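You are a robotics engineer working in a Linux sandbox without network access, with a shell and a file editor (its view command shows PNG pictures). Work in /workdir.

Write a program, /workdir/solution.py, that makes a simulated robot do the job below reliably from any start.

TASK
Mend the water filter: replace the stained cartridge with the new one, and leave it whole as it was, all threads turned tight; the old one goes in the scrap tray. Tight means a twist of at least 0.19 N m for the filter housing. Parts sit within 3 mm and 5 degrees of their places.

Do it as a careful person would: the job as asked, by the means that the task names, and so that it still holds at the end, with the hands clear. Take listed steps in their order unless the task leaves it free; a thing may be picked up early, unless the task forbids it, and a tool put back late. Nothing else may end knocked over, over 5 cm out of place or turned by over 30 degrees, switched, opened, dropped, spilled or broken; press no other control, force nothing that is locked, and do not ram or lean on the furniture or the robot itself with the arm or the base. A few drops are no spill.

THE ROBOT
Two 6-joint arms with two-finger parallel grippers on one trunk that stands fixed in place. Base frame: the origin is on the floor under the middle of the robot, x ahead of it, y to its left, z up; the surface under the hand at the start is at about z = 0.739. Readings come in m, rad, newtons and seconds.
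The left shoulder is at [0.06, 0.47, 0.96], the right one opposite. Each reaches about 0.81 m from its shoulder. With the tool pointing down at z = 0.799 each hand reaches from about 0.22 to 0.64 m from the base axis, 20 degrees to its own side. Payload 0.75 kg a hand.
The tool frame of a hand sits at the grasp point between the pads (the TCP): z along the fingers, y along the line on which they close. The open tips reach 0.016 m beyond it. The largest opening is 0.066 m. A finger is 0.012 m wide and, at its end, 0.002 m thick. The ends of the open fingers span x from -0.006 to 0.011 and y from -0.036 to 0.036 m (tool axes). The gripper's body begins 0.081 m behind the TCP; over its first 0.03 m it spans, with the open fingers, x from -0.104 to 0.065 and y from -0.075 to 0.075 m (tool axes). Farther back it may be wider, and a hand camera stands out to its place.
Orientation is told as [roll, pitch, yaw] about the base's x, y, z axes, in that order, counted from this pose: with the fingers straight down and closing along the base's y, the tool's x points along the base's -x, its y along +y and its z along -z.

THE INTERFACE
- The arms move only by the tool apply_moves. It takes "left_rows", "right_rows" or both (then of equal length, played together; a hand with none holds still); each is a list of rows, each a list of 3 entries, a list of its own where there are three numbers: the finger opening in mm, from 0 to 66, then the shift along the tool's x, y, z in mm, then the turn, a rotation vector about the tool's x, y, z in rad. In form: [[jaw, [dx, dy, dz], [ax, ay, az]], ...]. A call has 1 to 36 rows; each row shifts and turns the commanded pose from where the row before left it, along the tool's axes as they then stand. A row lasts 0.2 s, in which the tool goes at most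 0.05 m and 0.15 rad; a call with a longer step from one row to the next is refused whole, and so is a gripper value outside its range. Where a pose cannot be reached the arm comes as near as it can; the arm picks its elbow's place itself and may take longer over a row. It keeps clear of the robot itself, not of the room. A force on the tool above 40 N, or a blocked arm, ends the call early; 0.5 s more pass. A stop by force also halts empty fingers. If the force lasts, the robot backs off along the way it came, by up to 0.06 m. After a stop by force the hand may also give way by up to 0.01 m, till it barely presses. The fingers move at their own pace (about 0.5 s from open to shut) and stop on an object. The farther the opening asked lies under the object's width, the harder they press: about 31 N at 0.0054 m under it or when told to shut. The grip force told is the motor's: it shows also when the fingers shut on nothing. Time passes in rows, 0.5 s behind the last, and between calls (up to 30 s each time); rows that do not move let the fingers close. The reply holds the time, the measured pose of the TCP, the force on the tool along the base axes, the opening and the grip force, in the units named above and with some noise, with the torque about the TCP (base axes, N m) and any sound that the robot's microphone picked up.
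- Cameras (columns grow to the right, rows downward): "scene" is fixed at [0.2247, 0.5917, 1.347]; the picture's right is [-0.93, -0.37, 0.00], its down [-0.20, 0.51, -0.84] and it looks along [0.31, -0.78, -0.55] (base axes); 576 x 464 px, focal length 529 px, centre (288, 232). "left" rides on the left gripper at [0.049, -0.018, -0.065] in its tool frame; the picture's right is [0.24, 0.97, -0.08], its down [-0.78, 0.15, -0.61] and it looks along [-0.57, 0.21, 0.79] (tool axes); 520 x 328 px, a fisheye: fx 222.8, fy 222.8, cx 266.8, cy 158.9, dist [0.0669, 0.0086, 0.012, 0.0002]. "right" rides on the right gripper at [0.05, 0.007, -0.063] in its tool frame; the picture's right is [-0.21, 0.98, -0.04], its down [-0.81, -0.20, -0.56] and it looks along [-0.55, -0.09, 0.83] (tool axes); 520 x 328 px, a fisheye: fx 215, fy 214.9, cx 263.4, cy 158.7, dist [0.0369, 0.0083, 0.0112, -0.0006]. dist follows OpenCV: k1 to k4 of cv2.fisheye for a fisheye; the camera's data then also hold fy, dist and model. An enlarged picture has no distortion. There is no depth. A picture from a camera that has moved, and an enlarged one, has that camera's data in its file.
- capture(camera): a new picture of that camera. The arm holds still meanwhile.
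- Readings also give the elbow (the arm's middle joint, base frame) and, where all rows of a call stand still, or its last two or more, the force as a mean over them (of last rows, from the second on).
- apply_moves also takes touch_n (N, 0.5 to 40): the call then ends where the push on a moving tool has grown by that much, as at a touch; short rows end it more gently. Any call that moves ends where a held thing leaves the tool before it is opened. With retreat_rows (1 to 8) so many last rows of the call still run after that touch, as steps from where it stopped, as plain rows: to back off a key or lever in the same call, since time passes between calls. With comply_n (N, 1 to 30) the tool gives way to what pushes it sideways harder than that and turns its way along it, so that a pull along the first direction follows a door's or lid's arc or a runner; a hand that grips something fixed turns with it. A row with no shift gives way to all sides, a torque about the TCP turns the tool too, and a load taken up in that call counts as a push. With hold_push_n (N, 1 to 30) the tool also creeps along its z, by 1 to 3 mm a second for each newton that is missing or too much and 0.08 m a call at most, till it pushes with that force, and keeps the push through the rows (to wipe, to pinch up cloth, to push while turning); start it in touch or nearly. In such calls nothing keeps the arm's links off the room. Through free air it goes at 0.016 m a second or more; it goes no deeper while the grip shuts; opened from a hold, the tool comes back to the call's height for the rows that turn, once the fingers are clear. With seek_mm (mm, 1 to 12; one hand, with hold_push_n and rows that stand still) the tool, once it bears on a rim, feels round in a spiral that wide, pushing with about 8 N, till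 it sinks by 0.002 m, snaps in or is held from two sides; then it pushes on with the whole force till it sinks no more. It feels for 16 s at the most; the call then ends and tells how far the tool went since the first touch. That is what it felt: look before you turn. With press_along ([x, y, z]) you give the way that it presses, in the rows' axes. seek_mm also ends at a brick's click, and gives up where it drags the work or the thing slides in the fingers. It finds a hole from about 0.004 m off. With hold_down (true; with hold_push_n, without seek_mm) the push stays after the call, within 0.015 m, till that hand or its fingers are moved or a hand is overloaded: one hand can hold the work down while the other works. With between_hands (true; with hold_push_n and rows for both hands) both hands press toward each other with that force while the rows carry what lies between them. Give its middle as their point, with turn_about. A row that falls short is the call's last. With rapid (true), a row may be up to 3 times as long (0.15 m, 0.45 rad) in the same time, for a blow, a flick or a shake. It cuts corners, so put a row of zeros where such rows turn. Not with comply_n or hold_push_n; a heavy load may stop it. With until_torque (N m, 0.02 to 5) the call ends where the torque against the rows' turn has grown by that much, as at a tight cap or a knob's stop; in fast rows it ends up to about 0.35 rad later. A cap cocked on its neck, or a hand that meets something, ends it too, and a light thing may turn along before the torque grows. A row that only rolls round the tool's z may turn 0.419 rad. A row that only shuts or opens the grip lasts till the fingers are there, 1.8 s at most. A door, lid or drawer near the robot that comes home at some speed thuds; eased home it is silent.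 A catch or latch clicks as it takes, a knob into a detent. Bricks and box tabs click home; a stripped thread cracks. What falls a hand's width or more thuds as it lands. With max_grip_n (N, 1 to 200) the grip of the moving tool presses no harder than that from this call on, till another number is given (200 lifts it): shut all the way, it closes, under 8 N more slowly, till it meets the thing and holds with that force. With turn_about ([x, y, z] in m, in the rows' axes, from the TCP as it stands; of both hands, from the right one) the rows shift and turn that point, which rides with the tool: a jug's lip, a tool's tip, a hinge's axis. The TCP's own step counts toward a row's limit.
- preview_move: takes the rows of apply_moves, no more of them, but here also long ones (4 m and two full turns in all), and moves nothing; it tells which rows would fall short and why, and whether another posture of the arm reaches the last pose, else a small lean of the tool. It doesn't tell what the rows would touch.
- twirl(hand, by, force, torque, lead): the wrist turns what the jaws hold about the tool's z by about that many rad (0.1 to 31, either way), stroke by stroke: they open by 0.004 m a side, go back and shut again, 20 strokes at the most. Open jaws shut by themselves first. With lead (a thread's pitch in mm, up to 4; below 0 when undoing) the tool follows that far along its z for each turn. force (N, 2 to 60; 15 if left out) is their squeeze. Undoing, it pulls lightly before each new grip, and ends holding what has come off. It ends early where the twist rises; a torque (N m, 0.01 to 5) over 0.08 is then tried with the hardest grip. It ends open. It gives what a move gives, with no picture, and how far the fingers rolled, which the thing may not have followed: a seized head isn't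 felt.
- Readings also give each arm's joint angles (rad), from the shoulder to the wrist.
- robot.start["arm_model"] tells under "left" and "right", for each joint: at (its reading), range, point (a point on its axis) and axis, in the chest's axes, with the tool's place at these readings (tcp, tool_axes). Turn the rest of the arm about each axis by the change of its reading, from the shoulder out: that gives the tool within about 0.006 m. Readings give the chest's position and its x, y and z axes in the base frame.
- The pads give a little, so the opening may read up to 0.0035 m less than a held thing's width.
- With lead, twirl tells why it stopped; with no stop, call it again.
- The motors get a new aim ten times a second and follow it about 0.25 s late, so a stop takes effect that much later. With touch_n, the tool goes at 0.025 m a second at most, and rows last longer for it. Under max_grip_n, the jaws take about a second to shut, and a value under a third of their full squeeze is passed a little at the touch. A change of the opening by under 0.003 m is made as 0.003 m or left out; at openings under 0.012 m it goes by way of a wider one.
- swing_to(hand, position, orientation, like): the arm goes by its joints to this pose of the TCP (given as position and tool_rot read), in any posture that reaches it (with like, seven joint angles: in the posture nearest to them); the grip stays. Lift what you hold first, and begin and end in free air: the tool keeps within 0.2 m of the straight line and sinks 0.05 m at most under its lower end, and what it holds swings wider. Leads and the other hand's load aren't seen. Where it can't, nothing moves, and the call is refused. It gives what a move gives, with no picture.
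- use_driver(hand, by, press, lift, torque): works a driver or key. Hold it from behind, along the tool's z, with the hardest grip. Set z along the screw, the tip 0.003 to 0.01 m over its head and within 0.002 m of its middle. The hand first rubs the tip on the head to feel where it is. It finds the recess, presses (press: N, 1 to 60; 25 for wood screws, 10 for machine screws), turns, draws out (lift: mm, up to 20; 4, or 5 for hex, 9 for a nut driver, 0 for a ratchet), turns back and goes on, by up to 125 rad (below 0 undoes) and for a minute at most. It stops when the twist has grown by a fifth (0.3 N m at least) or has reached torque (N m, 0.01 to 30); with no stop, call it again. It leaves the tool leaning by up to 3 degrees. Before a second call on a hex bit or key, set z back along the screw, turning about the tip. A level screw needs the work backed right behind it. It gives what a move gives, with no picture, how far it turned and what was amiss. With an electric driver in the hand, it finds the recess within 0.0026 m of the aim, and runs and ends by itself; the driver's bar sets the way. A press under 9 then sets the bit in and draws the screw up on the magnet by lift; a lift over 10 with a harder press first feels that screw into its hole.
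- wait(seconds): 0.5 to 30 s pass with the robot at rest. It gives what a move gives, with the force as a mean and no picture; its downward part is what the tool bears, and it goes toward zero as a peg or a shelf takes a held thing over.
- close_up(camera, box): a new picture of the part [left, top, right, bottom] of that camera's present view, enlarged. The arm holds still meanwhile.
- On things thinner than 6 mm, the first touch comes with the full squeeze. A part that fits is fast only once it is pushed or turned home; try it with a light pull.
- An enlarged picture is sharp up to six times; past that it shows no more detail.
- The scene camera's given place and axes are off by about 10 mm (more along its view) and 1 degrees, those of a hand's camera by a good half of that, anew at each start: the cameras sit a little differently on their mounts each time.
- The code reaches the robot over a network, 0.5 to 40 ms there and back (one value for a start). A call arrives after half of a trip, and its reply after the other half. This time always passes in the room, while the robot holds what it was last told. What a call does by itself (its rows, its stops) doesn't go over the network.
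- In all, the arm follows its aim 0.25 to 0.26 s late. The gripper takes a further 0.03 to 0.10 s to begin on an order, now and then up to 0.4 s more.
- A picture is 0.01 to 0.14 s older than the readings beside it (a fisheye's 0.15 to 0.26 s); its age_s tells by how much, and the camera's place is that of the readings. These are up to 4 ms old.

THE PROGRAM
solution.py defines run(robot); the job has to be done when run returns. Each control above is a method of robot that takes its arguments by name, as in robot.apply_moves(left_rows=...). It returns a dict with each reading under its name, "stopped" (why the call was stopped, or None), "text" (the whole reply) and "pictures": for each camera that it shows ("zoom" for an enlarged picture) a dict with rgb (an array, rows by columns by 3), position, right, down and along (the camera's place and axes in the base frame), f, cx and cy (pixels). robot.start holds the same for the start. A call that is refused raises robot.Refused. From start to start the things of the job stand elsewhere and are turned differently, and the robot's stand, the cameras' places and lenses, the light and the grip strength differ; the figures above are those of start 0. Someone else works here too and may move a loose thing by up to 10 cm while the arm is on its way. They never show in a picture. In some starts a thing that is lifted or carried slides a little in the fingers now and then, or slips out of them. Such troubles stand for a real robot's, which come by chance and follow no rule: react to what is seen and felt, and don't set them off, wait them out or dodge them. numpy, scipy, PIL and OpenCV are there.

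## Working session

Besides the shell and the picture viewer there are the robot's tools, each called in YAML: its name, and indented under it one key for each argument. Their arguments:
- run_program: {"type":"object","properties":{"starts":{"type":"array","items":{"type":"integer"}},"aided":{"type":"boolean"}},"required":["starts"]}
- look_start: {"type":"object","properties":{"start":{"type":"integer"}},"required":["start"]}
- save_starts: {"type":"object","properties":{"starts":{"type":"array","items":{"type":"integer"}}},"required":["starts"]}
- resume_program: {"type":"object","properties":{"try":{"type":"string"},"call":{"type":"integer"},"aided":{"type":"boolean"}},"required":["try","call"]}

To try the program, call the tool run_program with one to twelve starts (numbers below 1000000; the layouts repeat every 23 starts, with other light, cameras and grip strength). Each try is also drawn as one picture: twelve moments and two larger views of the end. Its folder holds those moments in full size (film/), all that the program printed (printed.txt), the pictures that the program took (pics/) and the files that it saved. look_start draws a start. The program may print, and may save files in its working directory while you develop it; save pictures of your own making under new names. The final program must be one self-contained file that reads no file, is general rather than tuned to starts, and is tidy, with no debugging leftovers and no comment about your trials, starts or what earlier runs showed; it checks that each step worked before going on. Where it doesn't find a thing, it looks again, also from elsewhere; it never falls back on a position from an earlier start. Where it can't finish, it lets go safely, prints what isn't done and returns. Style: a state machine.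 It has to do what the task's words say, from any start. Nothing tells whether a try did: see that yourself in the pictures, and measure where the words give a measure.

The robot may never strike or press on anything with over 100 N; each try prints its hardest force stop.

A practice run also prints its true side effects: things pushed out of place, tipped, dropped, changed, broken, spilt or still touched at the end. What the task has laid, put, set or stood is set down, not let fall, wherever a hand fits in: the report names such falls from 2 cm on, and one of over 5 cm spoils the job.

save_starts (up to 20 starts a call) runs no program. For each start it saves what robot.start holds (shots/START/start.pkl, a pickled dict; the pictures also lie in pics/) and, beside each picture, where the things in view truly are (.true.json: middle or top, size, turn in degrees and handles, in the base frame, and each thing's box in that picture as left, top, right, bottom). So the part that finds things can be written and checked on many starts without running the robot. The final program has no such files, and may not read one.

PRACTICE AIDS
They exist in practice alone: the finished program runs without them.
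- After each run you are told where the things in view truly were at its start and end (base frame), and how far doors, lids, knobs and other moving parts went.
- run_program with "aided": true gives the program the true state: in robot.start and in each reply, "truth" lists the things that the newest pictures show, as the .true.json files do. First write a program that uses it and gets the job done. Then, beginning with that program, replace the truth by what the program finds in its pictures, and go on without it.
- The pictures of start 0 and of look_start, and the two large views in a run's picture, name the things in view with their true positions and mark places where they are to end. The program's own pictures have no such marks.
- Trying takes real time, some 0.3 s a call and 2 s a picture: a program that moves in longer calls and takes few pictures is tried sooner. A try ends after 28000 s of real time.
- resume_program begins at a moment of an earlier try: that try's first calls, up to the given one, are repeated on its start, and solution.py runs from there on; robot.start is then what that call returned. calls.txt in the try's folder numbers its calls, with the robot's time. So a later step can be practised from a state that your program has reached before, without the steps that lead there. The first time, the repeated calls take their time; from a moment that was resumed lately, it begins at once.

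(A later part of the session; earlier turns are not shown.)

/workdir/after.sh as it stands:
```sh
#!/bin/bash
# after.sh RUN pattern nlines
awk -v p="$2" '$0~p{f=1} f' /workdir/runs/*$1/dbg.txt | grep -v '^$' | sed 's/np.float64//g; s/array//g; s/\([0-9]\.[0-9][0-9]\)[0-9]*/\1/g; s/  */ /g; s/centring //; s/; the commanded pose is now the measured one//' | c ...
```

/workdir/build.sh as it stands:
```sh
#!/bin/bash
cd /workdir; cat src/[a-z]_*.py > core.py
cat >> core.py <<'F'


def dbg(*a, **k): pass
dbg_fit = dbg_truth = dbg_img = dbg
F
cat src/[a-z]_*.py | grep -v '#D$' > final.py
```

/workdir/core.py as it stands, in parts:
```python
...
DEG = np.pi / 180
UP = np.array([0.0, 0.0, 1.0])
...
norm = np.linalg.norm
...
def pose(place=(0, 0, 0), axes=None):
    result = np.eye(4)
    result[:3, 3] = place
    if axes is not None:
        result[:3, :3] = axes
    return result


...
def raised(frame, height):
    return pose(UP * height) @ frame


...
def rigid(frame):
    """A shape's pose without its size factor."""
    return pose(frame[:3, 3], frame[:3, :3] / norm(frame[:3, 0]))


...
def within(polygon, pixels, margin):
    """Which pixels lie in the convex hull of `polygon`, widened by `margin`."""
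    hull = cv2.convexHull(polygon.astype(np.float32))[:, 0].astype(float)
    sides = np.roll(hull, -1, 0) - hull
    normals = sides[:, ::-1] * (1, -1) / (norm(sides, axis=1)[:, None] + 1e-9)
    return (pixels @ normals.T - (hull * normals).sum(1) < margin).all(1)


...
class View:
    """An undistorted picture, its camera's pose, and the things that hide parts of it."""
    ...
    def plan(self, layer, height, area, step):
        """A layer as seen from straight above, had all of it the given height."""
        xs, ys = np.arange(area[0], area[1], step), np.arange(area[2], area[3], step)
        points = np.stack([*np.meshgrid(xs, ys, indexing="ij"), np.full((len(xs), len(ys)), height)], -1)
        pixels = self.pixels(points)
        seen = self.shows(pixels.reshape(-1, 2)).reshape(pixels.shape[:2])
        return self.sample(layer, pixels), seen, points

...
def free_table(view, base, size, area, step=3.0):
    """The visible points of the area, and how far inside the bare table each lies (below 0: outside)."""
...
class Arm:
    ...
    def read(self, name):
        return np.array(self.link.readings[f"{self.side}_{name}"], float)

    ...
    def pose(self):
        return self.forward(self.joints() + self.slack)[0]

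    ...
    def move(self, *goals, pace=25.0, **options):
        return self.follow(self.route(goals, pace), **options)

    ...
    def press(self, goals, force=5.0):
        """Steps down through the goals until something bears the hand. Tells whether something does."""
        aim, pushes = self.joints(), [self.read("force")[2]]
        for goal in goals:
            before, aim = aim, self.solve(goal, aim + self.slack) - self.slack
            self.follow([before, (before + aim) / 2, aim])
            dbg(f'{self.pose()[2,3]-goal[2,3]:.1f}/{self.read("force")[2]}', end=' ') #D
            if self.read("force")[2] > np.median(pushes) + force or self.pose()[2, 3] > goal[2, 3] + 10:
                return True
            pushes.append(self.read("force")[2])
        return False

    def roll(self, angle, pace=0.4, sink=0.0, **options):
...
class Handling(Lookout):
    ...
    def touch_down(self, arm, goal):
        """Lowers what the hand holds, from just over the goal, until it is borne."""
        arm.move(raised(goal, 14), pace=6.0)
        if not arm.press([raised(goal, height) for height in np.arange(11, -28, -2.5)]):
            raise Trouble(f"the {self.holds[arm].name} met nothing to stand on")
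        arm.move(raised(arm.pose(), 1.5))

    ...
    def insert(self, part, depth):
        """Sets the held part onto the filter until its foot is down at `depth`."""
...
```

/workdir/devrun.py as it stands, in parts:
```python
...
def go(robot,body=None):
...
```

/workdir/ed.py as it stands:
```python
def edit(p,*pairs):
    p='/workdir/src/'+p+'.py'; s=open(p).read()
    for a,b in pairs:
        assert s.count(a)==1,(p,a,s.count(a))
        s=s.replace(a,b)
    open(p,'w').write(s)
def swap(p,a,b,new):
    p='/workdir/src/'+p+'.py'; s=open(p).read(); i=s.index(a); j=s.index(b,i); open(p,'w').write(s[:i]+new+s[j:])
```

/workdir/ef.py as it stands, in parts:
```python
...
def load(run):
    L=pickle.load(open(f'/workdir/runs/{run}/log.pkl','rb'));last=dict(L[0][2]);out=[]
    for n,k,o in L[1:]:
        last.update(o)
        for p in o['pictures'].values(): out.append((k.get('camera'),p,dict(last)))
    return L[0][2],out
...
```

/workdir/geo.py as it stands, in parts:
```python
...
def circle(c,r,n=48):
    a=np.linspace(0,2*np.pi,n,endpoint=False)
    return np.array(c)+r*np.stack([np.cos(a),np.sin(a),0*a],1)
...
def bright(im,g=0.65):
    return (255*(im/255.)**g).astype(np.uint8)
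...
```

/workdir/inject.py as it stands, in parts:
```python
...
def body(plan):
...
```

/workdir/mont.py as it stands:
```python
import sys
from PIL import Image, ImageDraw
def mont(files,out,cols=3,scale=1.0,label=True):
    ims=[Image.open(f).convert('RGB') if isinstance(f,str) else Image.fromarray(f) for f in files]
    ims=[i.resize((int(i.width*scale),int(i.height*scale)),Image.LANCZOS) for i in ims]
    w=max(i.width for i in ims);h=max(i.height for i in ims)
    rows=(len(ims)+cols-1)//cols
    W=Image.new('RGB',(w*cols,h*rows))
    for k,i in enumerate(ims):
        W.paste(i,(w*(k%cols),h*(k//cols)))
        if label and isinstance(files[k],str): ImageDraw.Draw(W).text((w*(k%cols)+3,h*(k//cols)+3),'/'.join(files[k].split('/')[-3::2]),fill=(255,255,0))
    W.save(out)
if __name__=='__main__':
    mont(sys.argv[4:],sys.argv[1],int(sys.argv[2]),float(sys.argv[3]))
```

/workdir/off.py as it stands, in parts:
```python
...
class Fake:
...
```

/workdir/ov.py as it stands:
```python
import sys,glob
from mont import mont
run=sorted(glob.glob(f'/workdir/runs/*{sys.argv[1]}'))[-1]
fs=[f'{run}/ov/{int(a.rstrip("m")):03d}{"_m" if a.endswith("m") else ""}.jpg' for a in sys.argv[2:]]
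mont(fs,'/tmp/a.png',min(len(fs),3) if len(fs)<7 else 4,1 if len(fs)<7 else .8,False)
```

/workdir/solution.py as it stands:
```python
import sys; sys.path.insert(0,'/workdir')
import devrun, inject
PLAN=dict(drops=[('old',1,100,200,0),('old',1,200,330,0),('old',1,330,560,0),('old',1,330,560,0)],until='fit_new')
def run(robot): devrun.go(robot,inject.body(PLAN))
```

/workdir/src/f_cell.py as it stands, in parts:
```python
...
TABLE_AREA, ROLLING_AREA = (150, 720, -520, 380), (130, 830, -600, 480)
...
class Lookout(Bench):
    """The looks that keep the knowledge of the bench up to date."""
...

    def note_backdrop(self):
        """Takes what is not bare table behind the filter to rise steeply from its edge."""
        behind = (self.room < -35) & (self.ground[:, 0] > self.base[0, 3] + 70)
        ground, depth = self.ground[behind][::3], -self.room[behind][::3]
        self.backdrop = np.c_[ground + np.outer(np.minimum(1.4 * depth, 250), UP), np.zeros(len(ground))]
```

```bash
cd /workdir && grep -n -A12 "== scrap_old" runs/033_start170/dbg.txt | cut -c1-200; python3 calls.py 033_start170 252 272 left | cut -c1-200; cat calls.py
```

```text
190:== scrap_old 330.7
191-lay 9.7680062171857 [ 0.45 -0.08 -0.89]
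192-    pic 61 tray NONE
193-    pic 62 tray [0.92] [139] 
194-tray shift [ 4.23 -0.8   0.  ]
195-lay 8.433688383074298 [ 0.49 -0.09 -0.87]
196-2.2/-0.2 2.4/0.2 3.9/-0.2 3.5/2.1 5.5/0.4 7.8/3.1 9.8/3.9 12.0/4.3     pic 63 tray [0.73] [197] 
197-tray shift [-16.64   2.7    0.  ]
198-    pic 63 lying stained cartridge [1.   0.88] [29 16] 
199-ends in tray [ 53.97   3.94  25.85 -53.18   3.19  25.24] [87.86 66.91 35.  ]
200-   true stained cartridge [0.61, 0.119, 0.764] -9.0 90 [0.738, 0.791]
201-   true scrap tray [0.613, 0.123, 0.757] -99.0 0 [0.74, 0.775]
202-
252 apply 6 340.2 [496.7 131.9 984.7] [-1.72 -4.07 73.22] [ 0.69  0.81  0.56 -0.08  1.77  1.95] [-4.3, 3.8, 0.1] [0.01, -0.06, 0.01] 0.0385 22.0
253 wait 0 341.2 [496.6 131.8 984.7] [-1.72 -4.07 73.28] [ 0.69  0.81  0.56 -0.08  1.77  1.95] [-1.6, 1.2, 0.3] [0.03, -0.05, -0.03] 0.0385 21.7
255 apply 6 343.2 [618.8 128.4 965.2] [-29.22  -6.99  74.89] [ 0.63  0.9   0.55 -0.29  1.26  1.93] [-0.5, -0.5, -0.7] [0.06, 0.08, 0.02] 0.0385 21.7
256 apply 9 345.6 [618.6 126.2 830.7] [-28.07  -8.37  73.63] [ 0.64  0.98  0.83 -0.36  0.93  2.04] [1.0, -1.2, 0.0] [0.02, 0.04, 0.08] 0.0385 21.6
257 apply 4 346.9 [618.5 123.  807.2] [-28.53  -7.79  72.77] [ 0.64  1.01  0.85 -0.36  0.87  2.05] [0.5, -0.2, 0.0] [0.06, 0.04, 0.04] 0.0385 21.6
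258 apply 6 348.6 [618.4 124.6 775. ] [-27.9   -8.19  72.99] [ 0.64  1.07  0.84 -0.38  0.84  2.08] [-5.4, 3.1, -0.6] [0.02, 0.07, 0.0] 0.0385 21.8
259 apply 2 349.5 [621.3 122.8 776.2] [-29.22  -7.91  73.51] [ 0.64  1.07  0.84 -0.4   0.81  2.1 ] [2.2, -1.2, -0.2] [0.02, 0.06, 0.05] 0.0385 21.0
260 apply 2 350.4 [621.1 122.1 773.9] [-29.22  -7.79  73.28] [ 0.64  1.08  0.84 -0.39  0.81  2.09] [-0.4, -0.4, 0.2] [0.04, 0.04, 0.01] 0.0385 22.0
261 apply 2 351.4 [621.  121.8 772.9] [-29.22  -7.79  73.22] [ 0.64  1.08  0.84 -0.39  0.81  2.09] [0.4, 0.5, -0.2] [0.02, 0.08, 0.06] 0.0385 21.7
262 apply 2 352.3 [620.8 122.  769.9] [-29.11  -7.79  73.22] [ 0.64  1.08  0.84 -0.39  0.81  2.09] [-2.2, 0.6, 2.1] [0.04, 0.08, 0.03] 0.0385 21.8
263 apply 2 353.2 [621.8 121.6 769.4] [-29.68  -7.79  72.99] [ 0.64  1.08  0.85 -0.4   0.79  2.1 ] [0.3, 0.2, 0.4] [0.03, 0.04, 0.05] 0.0385 22.0
264 apply 2 354.1 [622.2 121.4 769.2] [-29.68  -7.79  72.99] [ 0.64  1.09  0.84 -0.4   0.79  2.1 ] [-4.1, 4.4, 3.1] [0.05, 0.11, -0.02] 0.0385 21.7
265 apply 2 355.0 [623.3 120.7 768.7] [-29.91  -7.79  72.99] [ 0.64  1.09  0.84 -0.4   0.79  2.1 ] [-2.9, 2.2, 3.9] [0.03, 0.23, 0.04] 0.0385 22.0
266 apply 2 355.9 [624.1 120.4 768.3] [-30.19  -7.79  72.88] [ 0.64  1.09  0.84 -0.41  0.78  2.1 ] [-0.4, 0.8, 4.3] [0.18, 0.27, -0.01] 0.0385 21.7
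267 apply 1 356.6 [624.1 120.5 768.2] [-30.19  -7.79  72.88] [ 0.64  1.09  0.84 -0.41  0.78  2.1 ] [3.5, -1.0, 3.6] [0.08, 0.22, -0.03] 0.0385 21.9
268 apply 2 357.8 [624.3 120.3 769.4] [-30.31  -7.68  72.99] [ 0.64  1.09  0.84 -0.41  0.78  2.1 ] [2.2, -1.2, 7.1] [0.01, 0.3, -0.01] 0.0478 0.0
269 apply 9 360.1 [597.5 127.3 796.1] [-28.99  -8.02  72.88] [ 0.66  0.94  1.04 -0.42  0.76  2.14] [4.8, -4.5, -2.2] [-0.02, -0.02, -0.01] 0.0485 0.1
270 apply 5 361.6 [594.1 129.8 895.1] [-28.3   -8.02  73.51] [ 0.66  0.8   0.96 -0.35  0.98  2.04] [0.4, 0.8, -2.8] [-0.02, -0.04, -0.04] 0.0485 0.1
271 apply 2 362.7 [594.6 129.1 897.9] [-28.48  -8.08  73.63] [ 0.66  0.8   0.95 -0.35  0.99  2.04] [-0.9, 0.1, -1.7] [-0.09, -0.02, 0.0] 0.066 0.0
272 wait 0 363.8 [594.6 129.1 897.9] [-28.48  -8.08  73.63] [ 0.66  0.8   0.95 -0.35  0.99  2.04] [-0.6, -0.2, -1.4] [-0.07, -0.03, -0.04] 0.066 0.1
from off import *
import sys
F=Fake(sys.argv[1]); side=sys.argv[4] if len(sys.argv)>4 else 'right'
for i in range(int(sys.argv[2]),int(sys.argv[3])+1):
    n,k,o=F.log[i]
    if side+'_position' in o: print(i,n[:5],len(k.get(side+'_rows',[])),o['t'],np.array(o[side+'_position'])*1000,np.array(o[side+'_tool_rot'])/DEG,np.array(o[side+'_joint angles'])[JOINTS],o[side+'_force'],o[side+'_torque'],o[side+'_opening'],o[side+'_grip_force'])
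```

```bash
cd /workdir && python3 - <<'E'
from ed import *
edit('d_arm',
('''until something bears the hand. Tells whether something does."""''','''until something bears the hand. Tells how far over its aim, else None."""'''),
('''            if self.read("force")[2] > np.median(pushes) + force or self.pose()[2, 3] > goal[2, 3] + 10:
                return True
            pushes.append(self.read("force")[2])
        return False
''','''            lag = self.pose()[2, 3] - goal[2, 3]
            if self.read("force")[2] > np.median(pushes) + force or lag > 10:
                return lag
            pushes.append(self.read("force")[2])
        return None
'''))
edit('g_hands',
('''        if not arm.press([raised(goal, height) for height in np.arange(11, -28, -2.5)]):
''','''        lag = arm.press([raised(goal, height) for height in np.arange(11, -28, -2.5)])
        if lag is None:
'''),
('''until it is borne."""''','''until it is borne; then eases the push."""'''),
('arm.move(raised(arm.pose(), 1.5))','arm.move(raised(arm.pose(), max(lag - 4, 1.5)), pace=3.0)'))
E
./build.sh; cat > injsol.py <<'E'
import sys; sys.path.insert(0,'/workdir')
import devrun, inject
PLAN=dict(drops=[('new',1,40,130,16),('new',1,100,260,0),('new',1,100,260,-16),('new',1,150,280,0)],until='fit_housing')
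def run(robot): devrun.go(robot,inject.body(PLAN))
E
cp injsol.py solution.py
```

```text
(no output)
```

run_program:
  starts: [185,186,187,188,189,190,191,193]
  aided: true

```text
start 185: the program ran to its end; ended at 525 s after 362 calls; force stops 0; side effects: none; picture: runs/034_start185/film.png
truly, at the start (base frame, m): new cartridge middle [0.459, -0.201, 0.796], turned -101.0 degrees; filter housing middle [0.463, -0.073, 0.842], turned -92.0 degrees; stained cartridge middle [0.463, -0.073, 0.83], turned -92.0 degrees; scrap top [0.447, 0.217, 0.746], turned -90.0 degrees; water filter middle [0.474, -0.012, 0.839], turned -92.0 degrees; scrap tray middle [0.447, 0.217, 0.76], turned -90.0 degrees
truly, at the end (base frame, m): new cartridge middle [0.461, -0.075, 0.83], turned -90.0 degrees; centring cap middle [0.461, -0.075, 0.889], turned -105.0 degrees; filter housing middle [0.364, -0.297, 0.808], turned 111.0 degrees; stained cartridge middle [0.447, 0.214, 0.766], turned 0.0 degrees; scrap top [0.447, 0.217, 0.746], turned -90.0 degrees; water filter middle [0.473, -0.015, 0.839], turned -94.0 degrees; leaflet middle [0.735, -0.042, 0.864], turned -95.0 degrees; scrap tray middle [0.447, 0.217, 0.76], turned -90.0 degrees; top nut middle [0.439, 0.468, 0.751], turned -78.0 degrees; thrust collar middle [0.45, 0.539, 0.747], turned -39.0 degrees
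park: the right arm was stopped: stopped in row 17 (right hand): the held thing left the tool; the commanded pose is now the measured one
fit_new: INJECTED drop of new after 130 mm
REACHED

start 186: the program ran to its end; ended at 604 s after 405 calls; force stops 0; side effects: none; picture: runs/034_start186/film.png
truly, at the start (base frame, m): new cartridge middle [0.56, -0.259, 0.79], turned -85.0 degrees; filter housing middle [0.45, -0.116, 0.835], turned -67.0 degrees; stained cartridge middle [0.45, -0.116, 0.823], turned -67.0 degrees; scrap top [0.432, 0.159, 0.741], turned -95.0 degrees; scrap tray middle [0.432, 0.159, 0.755], turned -95.0 degrees; water filter middle [0.434, -0.058, 0.832], turned -67.0 degrees; top nut middle [0.378, 0.392, 0.746], turned -107.0 degrees
truly, at the end (base frame, m): new cartridge middle [0.45, -0.116, 0.823], turned -9.0 degrees; centring cap middle [0.45, -0.116, 0.88], turned 21.0 degrees; filter housing middle [0.313, -0.196, 0.802], turned 155.0 degrees; stained cartridge middle [0.432, 0.159, 0.76], turned -4.0 degrees; scrap top [0.432, 0.159, 0.741], turned -95.0 degrees; water filter middle [0.434, -0.058, 0.832], turned -67.0 degrees; leaflet middle [0.747, -0.154, 0.872], turned -87.0 degrees; scrap tray middle [0.432, 0.159, 0.755], turned -95.0 degrees; top nut middle [0.378, 0.392, 0.746], turned -107.0 degrees; crank grip middle [0.428, 0.457, 0.756], turned -120.0 degrees; thrust collar middle [0.354, 0.514, 0.742], turned -145.0 degrees; crank middle [0.552, 0.449, 0.752], turned -89.0 degrees
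park: the right arm was stopped: stopped in row 17 (right hand): the held thing left the tool; the commanded pose is now the measured one
fit_new: INJECTED drop of new after 259 mm
REACHED

start 187: the program ran to its end; ended at 529 s after 370 calls; force stops 0; side effects: cr bag brown tipped; cr bag brown was pushed out of place; picture: runs/034_start187/film.png
truly, at the start (base frame, m): new cartridge middle [0.281, -0.221, 0.786], turned -78.0 degrees; filter housing middle [0.371, -0.132, 0.831], turned -92.0 degrees; stained cartridge middle [0.371, -0.132, 0.819], turned -92.0 degrees; scrap top [0.489, 0.16, 0.737], turned -81.0 degrees; water filter middle [0.381, -0.073, 0.828], turned -92.0 degrees; leaflet middle [0.613, -0.211, 0.858], turned -88.0 degrees; scrap tray middle [0.489, 0.16, 0.751], turned -81.0 degrees; sample bag middle [0.481, -0.574, 0.821]
truly, at the end (base frame, m): new cartridge middle [0.371, -0.132, 0.819], turned 75.0 degrees; centring cap middle [0.371, -0.131, 0.876], turned -80.0 degrees; filter housing middle [0.43, -0.273, 0.798], turned 109.0 degrees; stained cartridge middle [0.481, 0.159, 0.756], turned 9.0 degrees; scrap top [0.489, 0.16, 0.737], turned -81.0 degrees; water filter middle [0.381, -0.073, 0.828], turned -92.0 degrees; leaflet middle [0.613, -0.211, 0.858], turned -88.0 degrees; scrap tray middle [0.489, 0.16, 0.751], turned -81.0 degrees; top nut middle [0.456, 0.4, 0.741], turned -82.0 degrees; thrust collar middle [0.378, 0.448, 0.738], turned -84.0 degrees; crank grip middle [0.5, 0.492, 0.752], turned -98.0 degrees
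fit_new: INJECTED drop of new after 72 mm
fit_cap: the centring cap is not seen where it was
REACHED

start 188: the program ran to its end; ended at 446 s after 334 calls; force stops 0; side effects: none; picture: runs/034_start188/film.png
truly, at the start (base frame, m): new cartridge middle [0.551, -0.317, 0.797], turned -87.0 degrees; filter housing middle [0.43, -0.136, 0.847], turned -104.0 degrees; stained cartridge middle [0.43, -0.136, 0.833], turned -104.0 degrees; scrap top [0.546, 0.155, 0.742], turned -92.0 degrees; water filter middle [0.455, -0.074, 0.843], turned -104.0 degrees; scrap tray middle [0.546, 0.155, 0.756], turned -92.0 degrees; sample bag middle [0.554, -0.589, 0.817]
truly, at the end (base frame, m): new cartridge middle [0.43, -0.136, 0.833], turned -62.0 degrees; centring cap middle [0.43, -0.136, 0.897], turned -105.0 degrees; filter housing middle [0.45, -0.384, 0.81], turned 92.0 degrees; stained cartridge middle [0.54, 0.156, 0.764], turned -2.0 degrees; scrap top [0.546, 0.155, 0.742], turned -92.0 degrees; water filter middle [0.455, -0.074, 0.843], turned -104.0 degrees; scrap tray middle [0.546, 0.155, 0.756], turned -92.0 degrees; leaflet middle [0.779, -0.044, 0.866], turned -97.0 degrees; thrust collar middle [0.475, 0.477, 0.743], turned -125.0 degrees
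fit_new: INJECTED drop of new after 163 mm
REACHED

start 189: the program ran to its end; ended at 463 s after 351 calls; force stops 0; side effects: none; picture: runs/034_start189/film.png
truly, at the start (base frame, m): new cartridge middle [0.459, -0.221, 0.79], turned 56.0 degrees; filter housing middle [0.382, -0.095, 0.839], turned -102.0 degrees; stained cartridge middle [0.382, -0.095, 0.826], turned -102.0 degrees; scrap top [0.443, 0.188, 0.735], turned -79.0 degrees; water filter middle [0.405, -0.033, 0.835], turned -102.0 degrees; scrap tray middle [0.443, 0.188, 0.748], turned -79.0 degrees
truly, at the end (base frame, m): new cartridge middle [0.383, -0.094, 0.826], turned 74.0 degrees; centring cap middle [0.383, -0.095, 0.888], turned -102.0 degrees; filter housing middle [0.539, -0.312, 0.802], turned 89.0 degrees; stained cartridge middle [0.436, 0.185, 0.757], turned 11.0 degrees; scrap top [0.443, 0.188, 0.735], turned -79.0 degrees; water filter middle [0.405, -0.033, 0.835], turned -102.0 degrees; leaflet middle [0.666, 0.066, 0.866], turned -93.0 degrees; scrap tray middle [0.443, 0.188, 0.748], turned -79.0 degrees; top nut middle [0.324, 0.479, 0.741], turned -67.0 degrees; thrust collar middle [0.321, 0.538, 0.737], turned -76.0 degrees
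fit_new: INJECTED drop of new after 114 mm
REACHED

start 190: the program ran to its end; ended at 492 s after 358 calls; force stops 0; side effects: none; picture: runs/034_start190/film.png
truly, at the start (base frame, m): new cartridge middle [0.42, -0.335, 0.789], turned -47.0 degrees; filter housing middle [0.458, -0.097, 0.834], turned -90.0 degrees; stained cartridge middle [0.458, -0.097, 0.822], turned -90.0 degrees; scrap top [0.62, 0.221, 0.74], turned -95.0 degrees; water filter middle [0.466, -0.037, 0.831], turned -90.0 degrees; scrap tray middle [0.62, 0.221, 0.753], turned -95.0 degrees; leaflet middle [0.7, -0.127, 0.863], turned -76.0 degrees
truly, at the end (base frame, m): new cartridge middle [0.458, -0.097, 0.822], turned -107.0 degrees; centring cap middle [0.458, -0.096, 0.879], turned -87.0 degrees; filter housing middle [0.526, -0.253, 0.801], turned 109.0 degrees; stained cartridge middle [0.613, 0.209, 0.759], turned -3.0 degrees; scrap top [0.62, 0.221, 0.74], turned -95.0 degrees; water filter middle [0.466, -0.038, 0.831], turned -90.0 degrees; leaflet middle [0.7, -0.127, 0.863], turned -76.0 degrees; scrap tray middle [0.62, 0.221, 0.753], turned -95.0 degrees; crank grip middle [0.526, 0.47, 0.755], turned -114.0 degrees
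fit_new: INJECTED drop of new after 196 mm
REACHED

start 191: the program ran to its end; ended at 703 s after 491 calls; force stops 1, the hardest at 40 N; side effects: none; picture: runs/034_start191/film.png
truly, at the start (base frame, m): new cartridge middle [0.457, -0.209, 0.792], turned 117.0 degrees; filter housing middle [0.414, -0.119, 0.836], turned -86.0 degrees; stained cartridge middle [0.414, -0.119, 0.824], turned -86.0 degrees; scrap top [0.497, 0.196, 0.744], turned -82.0 degrees; water filter middle [0.417, -0.06, 0.833], turned -86.0 degrees; scrap tray middle [0.497, 0.196, 0.758], turned -82.0 degrees; leaflet middle [0.717, 0.037, 0.882], turned -83.0 degrees; top nut middle [0.438, 0.416, 0.749], turned -59.0 degrees
truly, at the end (base frame, m): new cartridge middle [0.424, -0.109, 0.824], turned -135.0 degrees; centring cap middle [0.423, -0.108, 0.88], turned -85.0 degrees; filter housing middle [0.533, -0.327, 0.803], turned 110.0 degrees; stained cartridge middle [0.496, 0.196, 0.764], turned 8.0 degrees; scrap top [0.497, 0.196, 0.744], turned -82.0 degrees; water filter middle [0.421, -0.05, 0.833], turned -79.0 degrees; leaflet middle [0.717, 0.037, 0.882], turned -83.0 degrees; scrap tray middle [0.497, 0.196, 0.758], turned -82.0 degrees; top nut middle [0.438, 0.416, 0.749], turned -59.0 degrees; thrust collar middle [0.413, 0.509, 0.745], turned -60.0 degrees; crank grip middle [0.489, 0.497, 0.758], turned -96.0 degrees
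fit_new: INJECTED drop of new after 183 mm
take_fallen: the new cartridge is not in the right hand
take_fallen: the right arm was stopped: stopped in row 1 (right hand): the force on the tool passed its limit at 40 N (the readings are from after the stop); the commanded pose is now the measured one
take_fallen: the hand could not be centred over the new cartridge
REACHED

start 193: the program ran to its end; ended at 484 s after 352 calls; force stops 0; side effects: none; picture: runs/034_start193/film.png
truly, at the start (base frame, m): new cartridge middle [0.44, -0.335, 0.794], turned 145.0 degrees; filter housing middle [0.447, -0.127, 0.839], turned -110.0 degrees; stained cartridge middle [0.447, -0.127, 0.827], turned -110.0 degrees; scrap top [0.628, 0.116, 0.744], turned -100.0 degrees; water filter middle [0.475, -0.074, 0.836], turned -110.0 degrees
truly, at the end (base frame, m): new cartridge middle [0.447, -0.127, 0.827], turned 167.0 degrees; centring cap middle [0.448, -0.127, 0.885], turned -111.0 degrees; filter housing middle [0.356, -0.249, 0.806], turned 108.0 degrees; stained cartridge middle [0.607, 0.121, 0.764], turned -10.0 degrees; scrap top [0.619, 0.119, 0.744], turned -100.0 degrees; water filter middle [0.475, -0.074, 0.836], turned -110.0 degrees; leaflet middle [0.771, -0.22, 0.877], turned -80.0 degrees; scrap tray middle [0.619, 0.119, 0.757], turned -100.0 degrees; top nut middle [0.543, 0.373, 0.749], turned -124.0 degrees; thrust collar middle [0.48, 0.457, 0.745], turned -79.0 degrees
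fit_new: INJECTED drop of new after 212 mm
REACHED
```

```bash
cd /workdir && ./after.sh 034_start187 INJECTED 45 170; echo; ./after.sh 034_start191 INJECTED 75 170 | grep -v "pic .* \(lying\|top\|search\)"
```

```text
Trouble INJECTED drop of new after 72 mm
 true new cartridge [0.30, -0.37, 0.75] -40.0 90 [0.72, 0.77]
== recover 339.3
dropped new cartridge foot [-86.55 -87.18 53.78]
== search 345.0
 pic 56 search NONE
 pic 56 lying new cartridge [1. 0.93] [29 14] 
 pic 57 lying new cartridge [1. 1.] [35 29] 
found new cartridge fallen over (([ 303.99, -366.24, 750.7 ]), ([-0.63, -0.77, -0.01]))
 true cap [0.34, -0.42, 0.74] -119.0 0 [0.73, 0.75]
== take_fallen 352.0
grips [('right', ((-64.5), False, Grip(share=0.79, yaw=None, tilt=(0.17), lean=(-0.12), aside=(16.16), depth=6)))]
 pic 58 lying new cartridge [0.93 0.97] [28 33] 
 grasp miss [ 6.23 -5.84 -48.94] [ 0.16 -0.57 -0.19]
 pic 59 lying new cartridge [0.93 0.93] [29 56] 
 grasp miss [ 1.1 -0.44 -0.34] [ 0.18 0.05 -0.12]
 true new cartridge [0.28, -0.35, 0.80] -39.0 90 [0.77, 0.82]
== park 369.1
stand 1.68 [ 462.07 -416.18 818.08] (([-0.32, 0.91, 1.61, 1.1 , 1.66, -2.63]), (-0.86))
 !! call 265 377.3 ['the right wrist leant on something, up to 14 N']
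 !! call 266 378.8 ['the right wrist leant on something, up to 16 N']
 !! call 267 379.7 ['the right wrist leant on something, up to 16 N']
-1.2/3.5 !! call 268 380.7 ['the right wrist leant on something, up to 15 N']
-1.0/3.0 !! call 269 381.6 ['the right wrist leant on something, up to 14 N']
1.2/7.8 !! call 270 382.5 ['the right wrist leant on something, up to 14 N']
3.6/11.1 !! call 271 383.2 ['the right wrist leant on something, up to 14 N']
 !! call 272 384.4 ['the right wrist leant on something, up to 13 N']
 !! call 273 386.7 ['the right wrist leant on something, up to 13 N']
 !! call 274 391.9 ['the right wrist leant on something, up to 6 N']
 pic 60 top new cartridgeTrue [1.] [46] 
 true new cartridge [0.46, -0.41, 0.78] 36.0 180 [0.73, 0.84]
== fit_new 394.8
 pic 61 top new cartridgeTrue [1.] [48] 
 grasp miss [ 0.68 0.27 -19.74] [0.03 0.12 0.12]
 pic 62 top new cartridgeTrue [1.] [54] 
 grasp miss [ 0.06 0.46 -1.83] [-0.13 -0.18 -0.15]
 pic 63 held new cartridge [1. 0.86] [42 22] 
 pic 64 held new cartridge [0.93 0.91] [41 22] 
 pic 64 filter [0. 1.] [ 0 132] 
 pic 65 held new cartridge [0.93 0.86] [41 22] 
 pic 65 filter [0. 1.] [ 0 132] 
 line up [ 0.6 -4.02 30.23] [-1.15 0.15 -0.28] in hand [ 0.99 -1.25 96.72]
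 pic 66 held new cartridge [1. 0.91] [41 22] 
 pic 66 filter [0. 1.] [ 0 149] 
 line up [ 1.13 -2.83 0.33] [-0.44 -0.32 0.02] in hand [ 1.13 -1.17 96.57]

Trouble INJECTED drop of new after 183 mm
 true new cartridge [0.52, -0.13, 0.77] 57.0 109 [0.73, 0.81]
== recover 360.1
dropped new cartridge foot [ 8.83 -16.54 85.84]
== search 366.2
 pic 62 filter [0. 1.] [ 0 127] 
found new cartridge fallen over (([ 521.81, -134.41, 772.99]), ([ 0.92, -0.23, -0.32]))
== take_fallen 380.1
grips [('right', ((-30.9), False, Grip(share=0.53, yaw=None, tilt=(0.52), lean=(0.0), aside=(-16.80), depth=6)))]
 grasp miss [ 12.11 3.13 -47.6 ] [-0.25 0.14 -0.25]
 grasp miss [ 2.51 -0.84 -0.57] [0.13 0.06 0.45]
Trouble the new cartridge is not in the right hand
 true new cartridge [0.56, -0.01, 0.75] 63.0 90 [0.73, 0.78]
== recover 397.3
dropped new cartridge foot [161.25 4.71 17.96]
== search 403.0
found new cartridge fallen over (([569.54, -19.22, 759.39]), ([-0.9 , 0.45, -0.01]))
== take_fallen 438.0
grips [('right', ((-56.2), True, Grip(share=0.4, yaw=None, tilt=(0.17), lean=(-0.38), aside=(16.80), depth=6)))]
 grasp miss [ 10.92 -14.7 -46.98] [-0.37 0.01 0.3 ]
 grasp miss [4.31 1.91 0.23] [-0.43 -0.04 0.25]
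 grasp miss [ 4.51 0.98 -0.44] [0.11 0.4 0.73]
 grasp miss [ 5.09 -0.95 -2.39] [0.21 0.28 0.13]
 grasp miss [3.33 3.8 2.17] [-0.51 -0.13 0.45]
 grasp miss [ 5.22 -2.58 -3.15] [1.01 0.44 0.74]
 grasp miss [ 3.74 1.35 -0.66] [-0.27 0.04 -0.05]
 !! call 332 476.4 ['stopped in row 1 (right hand): the force on the tool passed its limit at 40 N (the readings are from after the stop)']
Trouble the right arm was stopped: stopped in row 1 (right hand): the force on the tool passed its limit at 40 N (the readings are from after the stop)
 true new cartridge [0.55, -0.04, 0.75] 58.0 90 [0.73, 0.78]
 true water filter [0.42, -0.05, 0.83] -82.0 0 [0.74, 0.92]
== recover 476.4
== take_fallen 482.7
grips [('right', ((-48.2), True, Grip(share=0.4, yaw=None, tilt=(0.17), lean=(-0.38), aside=(0.0), depth=6)))]
 grasp miss [ 9.99 -13.7 -34.57] [ 0.67 -2.29 -4.39]
 grasp miss [ 8.46 -6.64 -10.28] [1.2 0.74 0.56]
 grasp miss [8.99 2.39 1.66] [-0.17 0.27 0.69]
 grasp miss [ 9.12 0.9 -3.56] [0.13 0.3 1.34]
```

View /workdir/runs/034_start187/film.png

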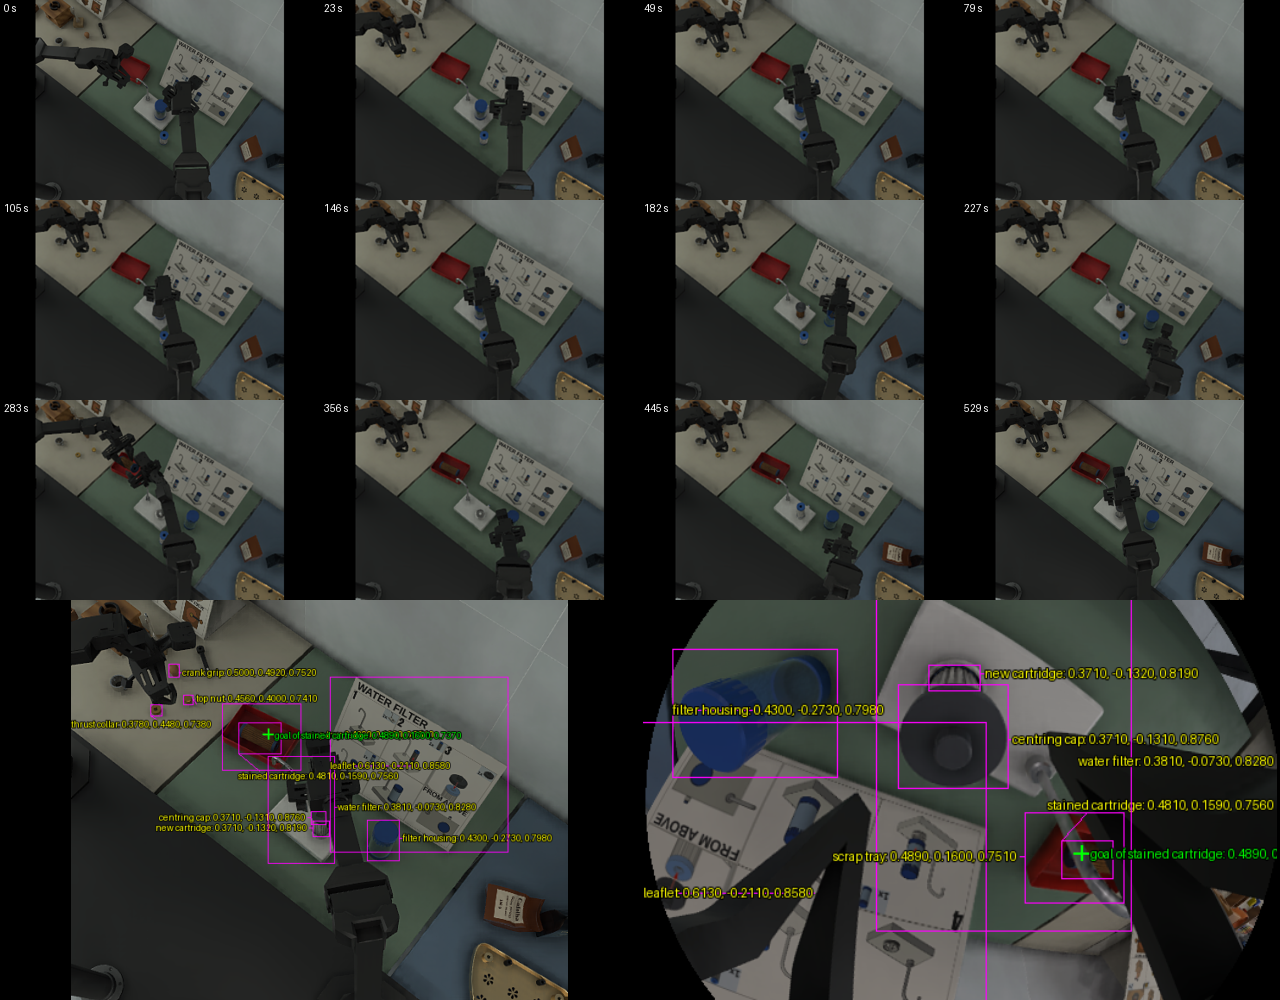

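```bash
cd /workdir && python3 - <<'E'
from ed import *
s=open('src/f_cell.py').read(); i=s.index('    def note_backdrop')
open('src/f_cell.py','w').write(s[:i]+'''    def note_backdrop(self):
        """Takes what is not bare table to rise steeply behind the filter, and fences off the bench on the right."""
        behind = (self.room < -35) & (self.ground[:, 0] > self.base[0, 3] + 70)
        slope = self.ground[behind][::3] + np.outer(np.minimum(-1.4 * self.room[behind][::3], 250), UP)
        bare, posts = self.ground[self.room > 0, :2], np.mgrid[280:720:25, -700:self.base[1, 3] - 220:20].T.reshape(-1, 2)
        posts = posts[within(bare, posts, 70) & ~within(bare, posts, 30)]
        self.backdrop = np.pad(np.r_[slope, np.c_[posts, np.full(len(posts), self.floor + 200)]], ((0, 0), (0, 1)))
''')
E
./build.sh; cat > t2.py <<'E'
from off import *
import re,glob
ims=[]
for run in ['034_start185','034_start186','034_start187','034_start188','034_start189','034_start190','034_start191','033_start169','034_start193','033_start171','033_start172','033_start184']:
    F=Fake(run); B=Lookout(F); fits=pickle.load(open(f'runs/{run}/fits.pkl','rb'))
    n,t,shape,frame,cam,cov=[f for f in fits if 'top new' in f[1]][0]
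    base=[f for f in fits if f[1]=='filter'][0][3]; B.size=norm(base[:3,0]); B.base=rigid(base); B.floor=base[2,3]
    v=View(F.pics[n][2]['pictures']['zoom'],cam); v.covers=cov
    B.ground,B.room=free_table(v,B.base,B.size,TABLE_AREA); B.note_backdrop()
    A=(100,850,-750,300); im=np.dstack([v.plan(v.rgb[...,k],B.floor,A,3.)[0]*v.plan(v.rgb[...,k],B.floor,A,3.)[1] for k in range(3)]); im=np.ascontiguousarray(bright(im))
    for p in B.backdrop: cv2.circle(im,(int((p[1]-A[2])/3),int((p[0]-A[0])/3)),1,(255,0,0),-1)
    ims.append(np.ascontiguousarray(im[::-1,::-1])); print(run,len(B.backdrop))
cv2.imwrite('/tmp/a.png',np.vstack([np.hstack(ims[i:i+4]) for i in range(0,12,4)])[...,::-1])
E
python3 t2.py; grep -n -A8 "== scrap_old" runs/034_start193/dbg.txt | cut -c1-200;  grep -B4 -A3 "row 1[78] (right hand): the held" runs/034_start18[56]/dbg.txt runs/033_start171/dbg.txt | grep -v Trouble | cut -c1-170
```

```text
034_start185 63
034_start186 64
034_start187 196
034_start188 41
034_start189 143
034_start190 90
034_start191 71
033_start169 88
034_start193 43
033_start171 100
033_start172 84
033_start184 42
171:== scrap_old 315.3
172-lay 11.956760856169332 [ 0.45 -0.09 -0.89]
173-    pic 57 tray NONE
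174-    pic 58 tray [0.97] [113] 
175-tray shift [0.72 0.97 0.  ]
176-lay 12.81738703698893 [ 0.45 -0.08 -0.89]
177-0.4/-0.6 0.3/-0.3 1.4/-0.5 2.7/0.2 5.1/4.9     pic 59 tray [0.7] [166] 
178-tray shift [-7.96  1.31  0.  ]
179-    pic 59 lying stained cartridge [0.97 0.87] [29 15] 
runs/034_start185/dbg.txt-
runs/034_start185/dbg.txt-== park 233.4
runs/034_start185/dbg.txt-    pic 42 held centring cap [0.   0.72] [ 0 80] 
runs/034_start185/dbg.txt-spot centring cap [ 570.   -340.    741.21]
runs/034_start185/dbg.txt:  !! call 168 238.9 ['heard: thud', 'stopped in row 17 (right hand): the held thing left the tool; the commanded pose is now the measured one']
runs/034_start185/dbg.txt-   true centring cap [0.58, -0.322, 0.753] -133.0 0 [0.741, 0.764]
runs/034_start185/dbg.txt-
runs/034_start185/dbg.txt-== recover 238.9
--
runs/034_start186/dbg.txt-
runs/034_start186/dbg.txt-== park 217.7
runs/034_start186/dbg.txt-    pic 39 held centring cap [0.   0.74] [ 0 76] 
runs/034_start186/dbg.txt-spot centring cap [ 414.   -352.    741.64]
runs/034_start186/dbg.txt:  !! call 160 222.9 ['stopped in row 17 (right hand): the held thing left the tool; the commanded pose is now the measured one']
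runs/034_start186/dbg.txt-   true centring cap [0.479, -0.266, 0.762] -43.0 86 [0.727, 0.796]
runs/034_start186/dbg.txt-
runs/034_start186/dbg.txt-== recover 222.9
--
runs/033_start171/dbg.txt-
runs/033_start171/dbg.txt-== park 199.5
runs/033_start171/dbg.txt-    pic 37 held housing [0.98 0.68] [84 25] 
runs/033_start171/dbg.txt-spot housing [ 378.   -304.    751.98]
runs/033_start171/dbg.txt:  !! call 142 205.2 ['heard: thud', 'stopped in row 18 (right hand): the held thing left the tool; the commanded pose is now the measured one']
runs/033_start171/dbg.txt-   true new cartridge [0.28, -0.214, 0.808] 31.0 0 [0.749, 0.867]
runs/033_start171/dbg.txt-   true filter housing [0.334, -0.211, 0.781] 11.0 90 [0.735, 0.827]
runs/033_start171/dbg.txt-
```

View /tmp/a.png

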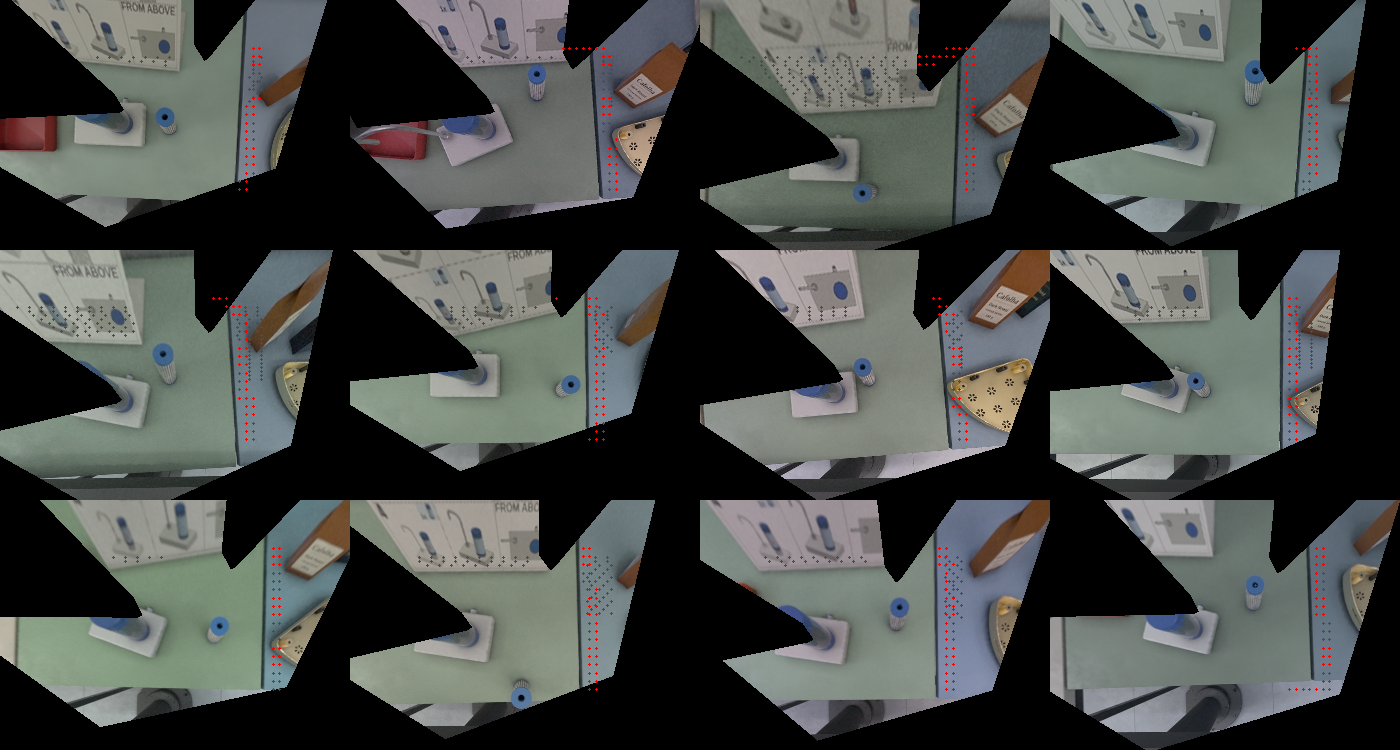

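```bash
cd /workdir && python3 - <<'E'
from ed import *
edit('f_cell',
('''        bare, posts = self.ground[self.room > 0, :2], np.mgrid[280:720:25, -700:self.base[1, 3] - 220:20].T.reshape(-1, 2)
        posts = posts[within(bare, posts, 70) & ~within(bare, posts, 30)]
''','''        bare = self.ground[self.room > 0, :2]
        posts = np.mgrid[280:720:25, -700:self.base[1, 3] - 220:20].T.reshape(-1, 2)
        posts = posts[within(bare, posts + (0, 75), 0) & ~within(bare, posts, 30)]
'''))
E
./build.sh; python3 - <<'E'
from off import *
F=Fake('034_start193')
for i,(n,k,o) in enumerate(F.log):
    if 322<o.get('t',0)<348 and 'left_position' in o: print(i,n[:5],len(k.get('left_rows',[])),o['t'],np.array(o['left_position'])*1000,np.array(o['left_tool_rot'])/DEG,o['left_force'],o['left_torque'],o['left_opening'])
E
python3 ov.py 034_start193 57 58 59
```

```text
230 wait 0 322.5 [620.9 160.2 998.6] [-25.61   3.32  72.08] [-5.3, 3.4, -2.1] [0.0, -0.02, -0.01] 0.0386
232 apply 7 325.0 [497.4 130.3 984.1] [-1.89 -4.07 72.82] [2.7, -1.7, 0.0] [0.02, -0.04, -0.01] 0.0386
233 wait 0 326.0 [497.4 130.3 984.1] [-1.89 -4.07 72.82] [1.8, -1.8, -0.1] [0.0, 0.0, 0.01] 0.0386
235 apply 6 328.1 [614.4 132.5 963.9] [-26.99  -6.93  75.52] [-4.4, 2.8, 0.4] [0.04, 0.03, 0.04] 0.0386
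236 apply 9 330.4 [614.1 123.5 837. ] [-26.47  -7.68  73.4 ] [1.2, -0.9, 0.4] [0.04, 0.08, 0.02] 0.0386
237 apply 5 332.1 [614.1 126.2 809.1] [-25.32  -7.79  73.11] [-2.8, 2.5, -0.2] [0.01, -0.04, -0.01] 0.0386
238 apply 5 333.7 [614.5 124.5 779.4] [-25.38  -7.51  73.22] [-2.0, 0.7, 0.5] [0.02, 0.09, 0.01] 0.0386
239 apply 2 334.6 [615.1 124.3 777. ] [-26.01  -7.39  72.99] [1.2, -0.9, -0.6] [0.04, 0.03, 0.04] 0.0386
240 apply 2 335.6 [614.9 124.8 774.4] [-26.01  -7.51  72.88] [-2.6, 2.0, -0.3] [-0.05, -0.03, -0.01] 0.0386
241 apply 2 336.5 [615.3 124.9 773. ] [-26.18  -7.51  72.99] [0.6, -1.1, -0.5] [0.06, 0.07, 0.02] 0.0386
242 apply 2 337.5 [615.7 124.8 771.8] [-26.3   -7.51  72.99] [-0.8, 0.7, 0.2] [0.02, 0.07, 0.03] 0.0386
243 apply 2 338.4 [615.9 124.8 771.7] [-26.3   -7.56  72.99] [-3.6, 2.1, 4.9] [0.06, 0.22, 0.03] 0.0386
244 apply 1 339.2 [615.7 125.1 771.6] [-26.18  -7.73  72.99] [-3.7, 2.2, 2.2] [-0.04, 0.04, 0.01] 0.0386
245 apply 2 340.3 [616.6 125.5 773.5] [-26.47  -7.73  73.17] [1.4, -1.5, 0.0] [0.03, 0.05, 0.05] 0.0487
246 apply 9 342.7 [594.  130.6 807.7] [-25.9   -8.02  73.22] [4.8, -4.3, -2.3] [-0.01, -0.05, -0.06] 0.0487
247 apply 5 344.3 [591.2 131.9 906.3] [-25.84  -7.68  73.68] [0.4, 0.2, -1.5] [-0.03, -0.09, -0.04] 0.0487
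248 apply 2 345.4 [590.9 132.3 906.3] [-25.55  -7.79  73.74] [0.3, 0.2, -3.1] [-0.06, -0.03, 0.01] 0.0658
249 wait 0 346.4 [590.9 132.3 906.3] [-25.55  -7.79  73.74] [-0.2, -0.8, -1.8] [-0.08, -0.02, -0.06] 0.0658
```

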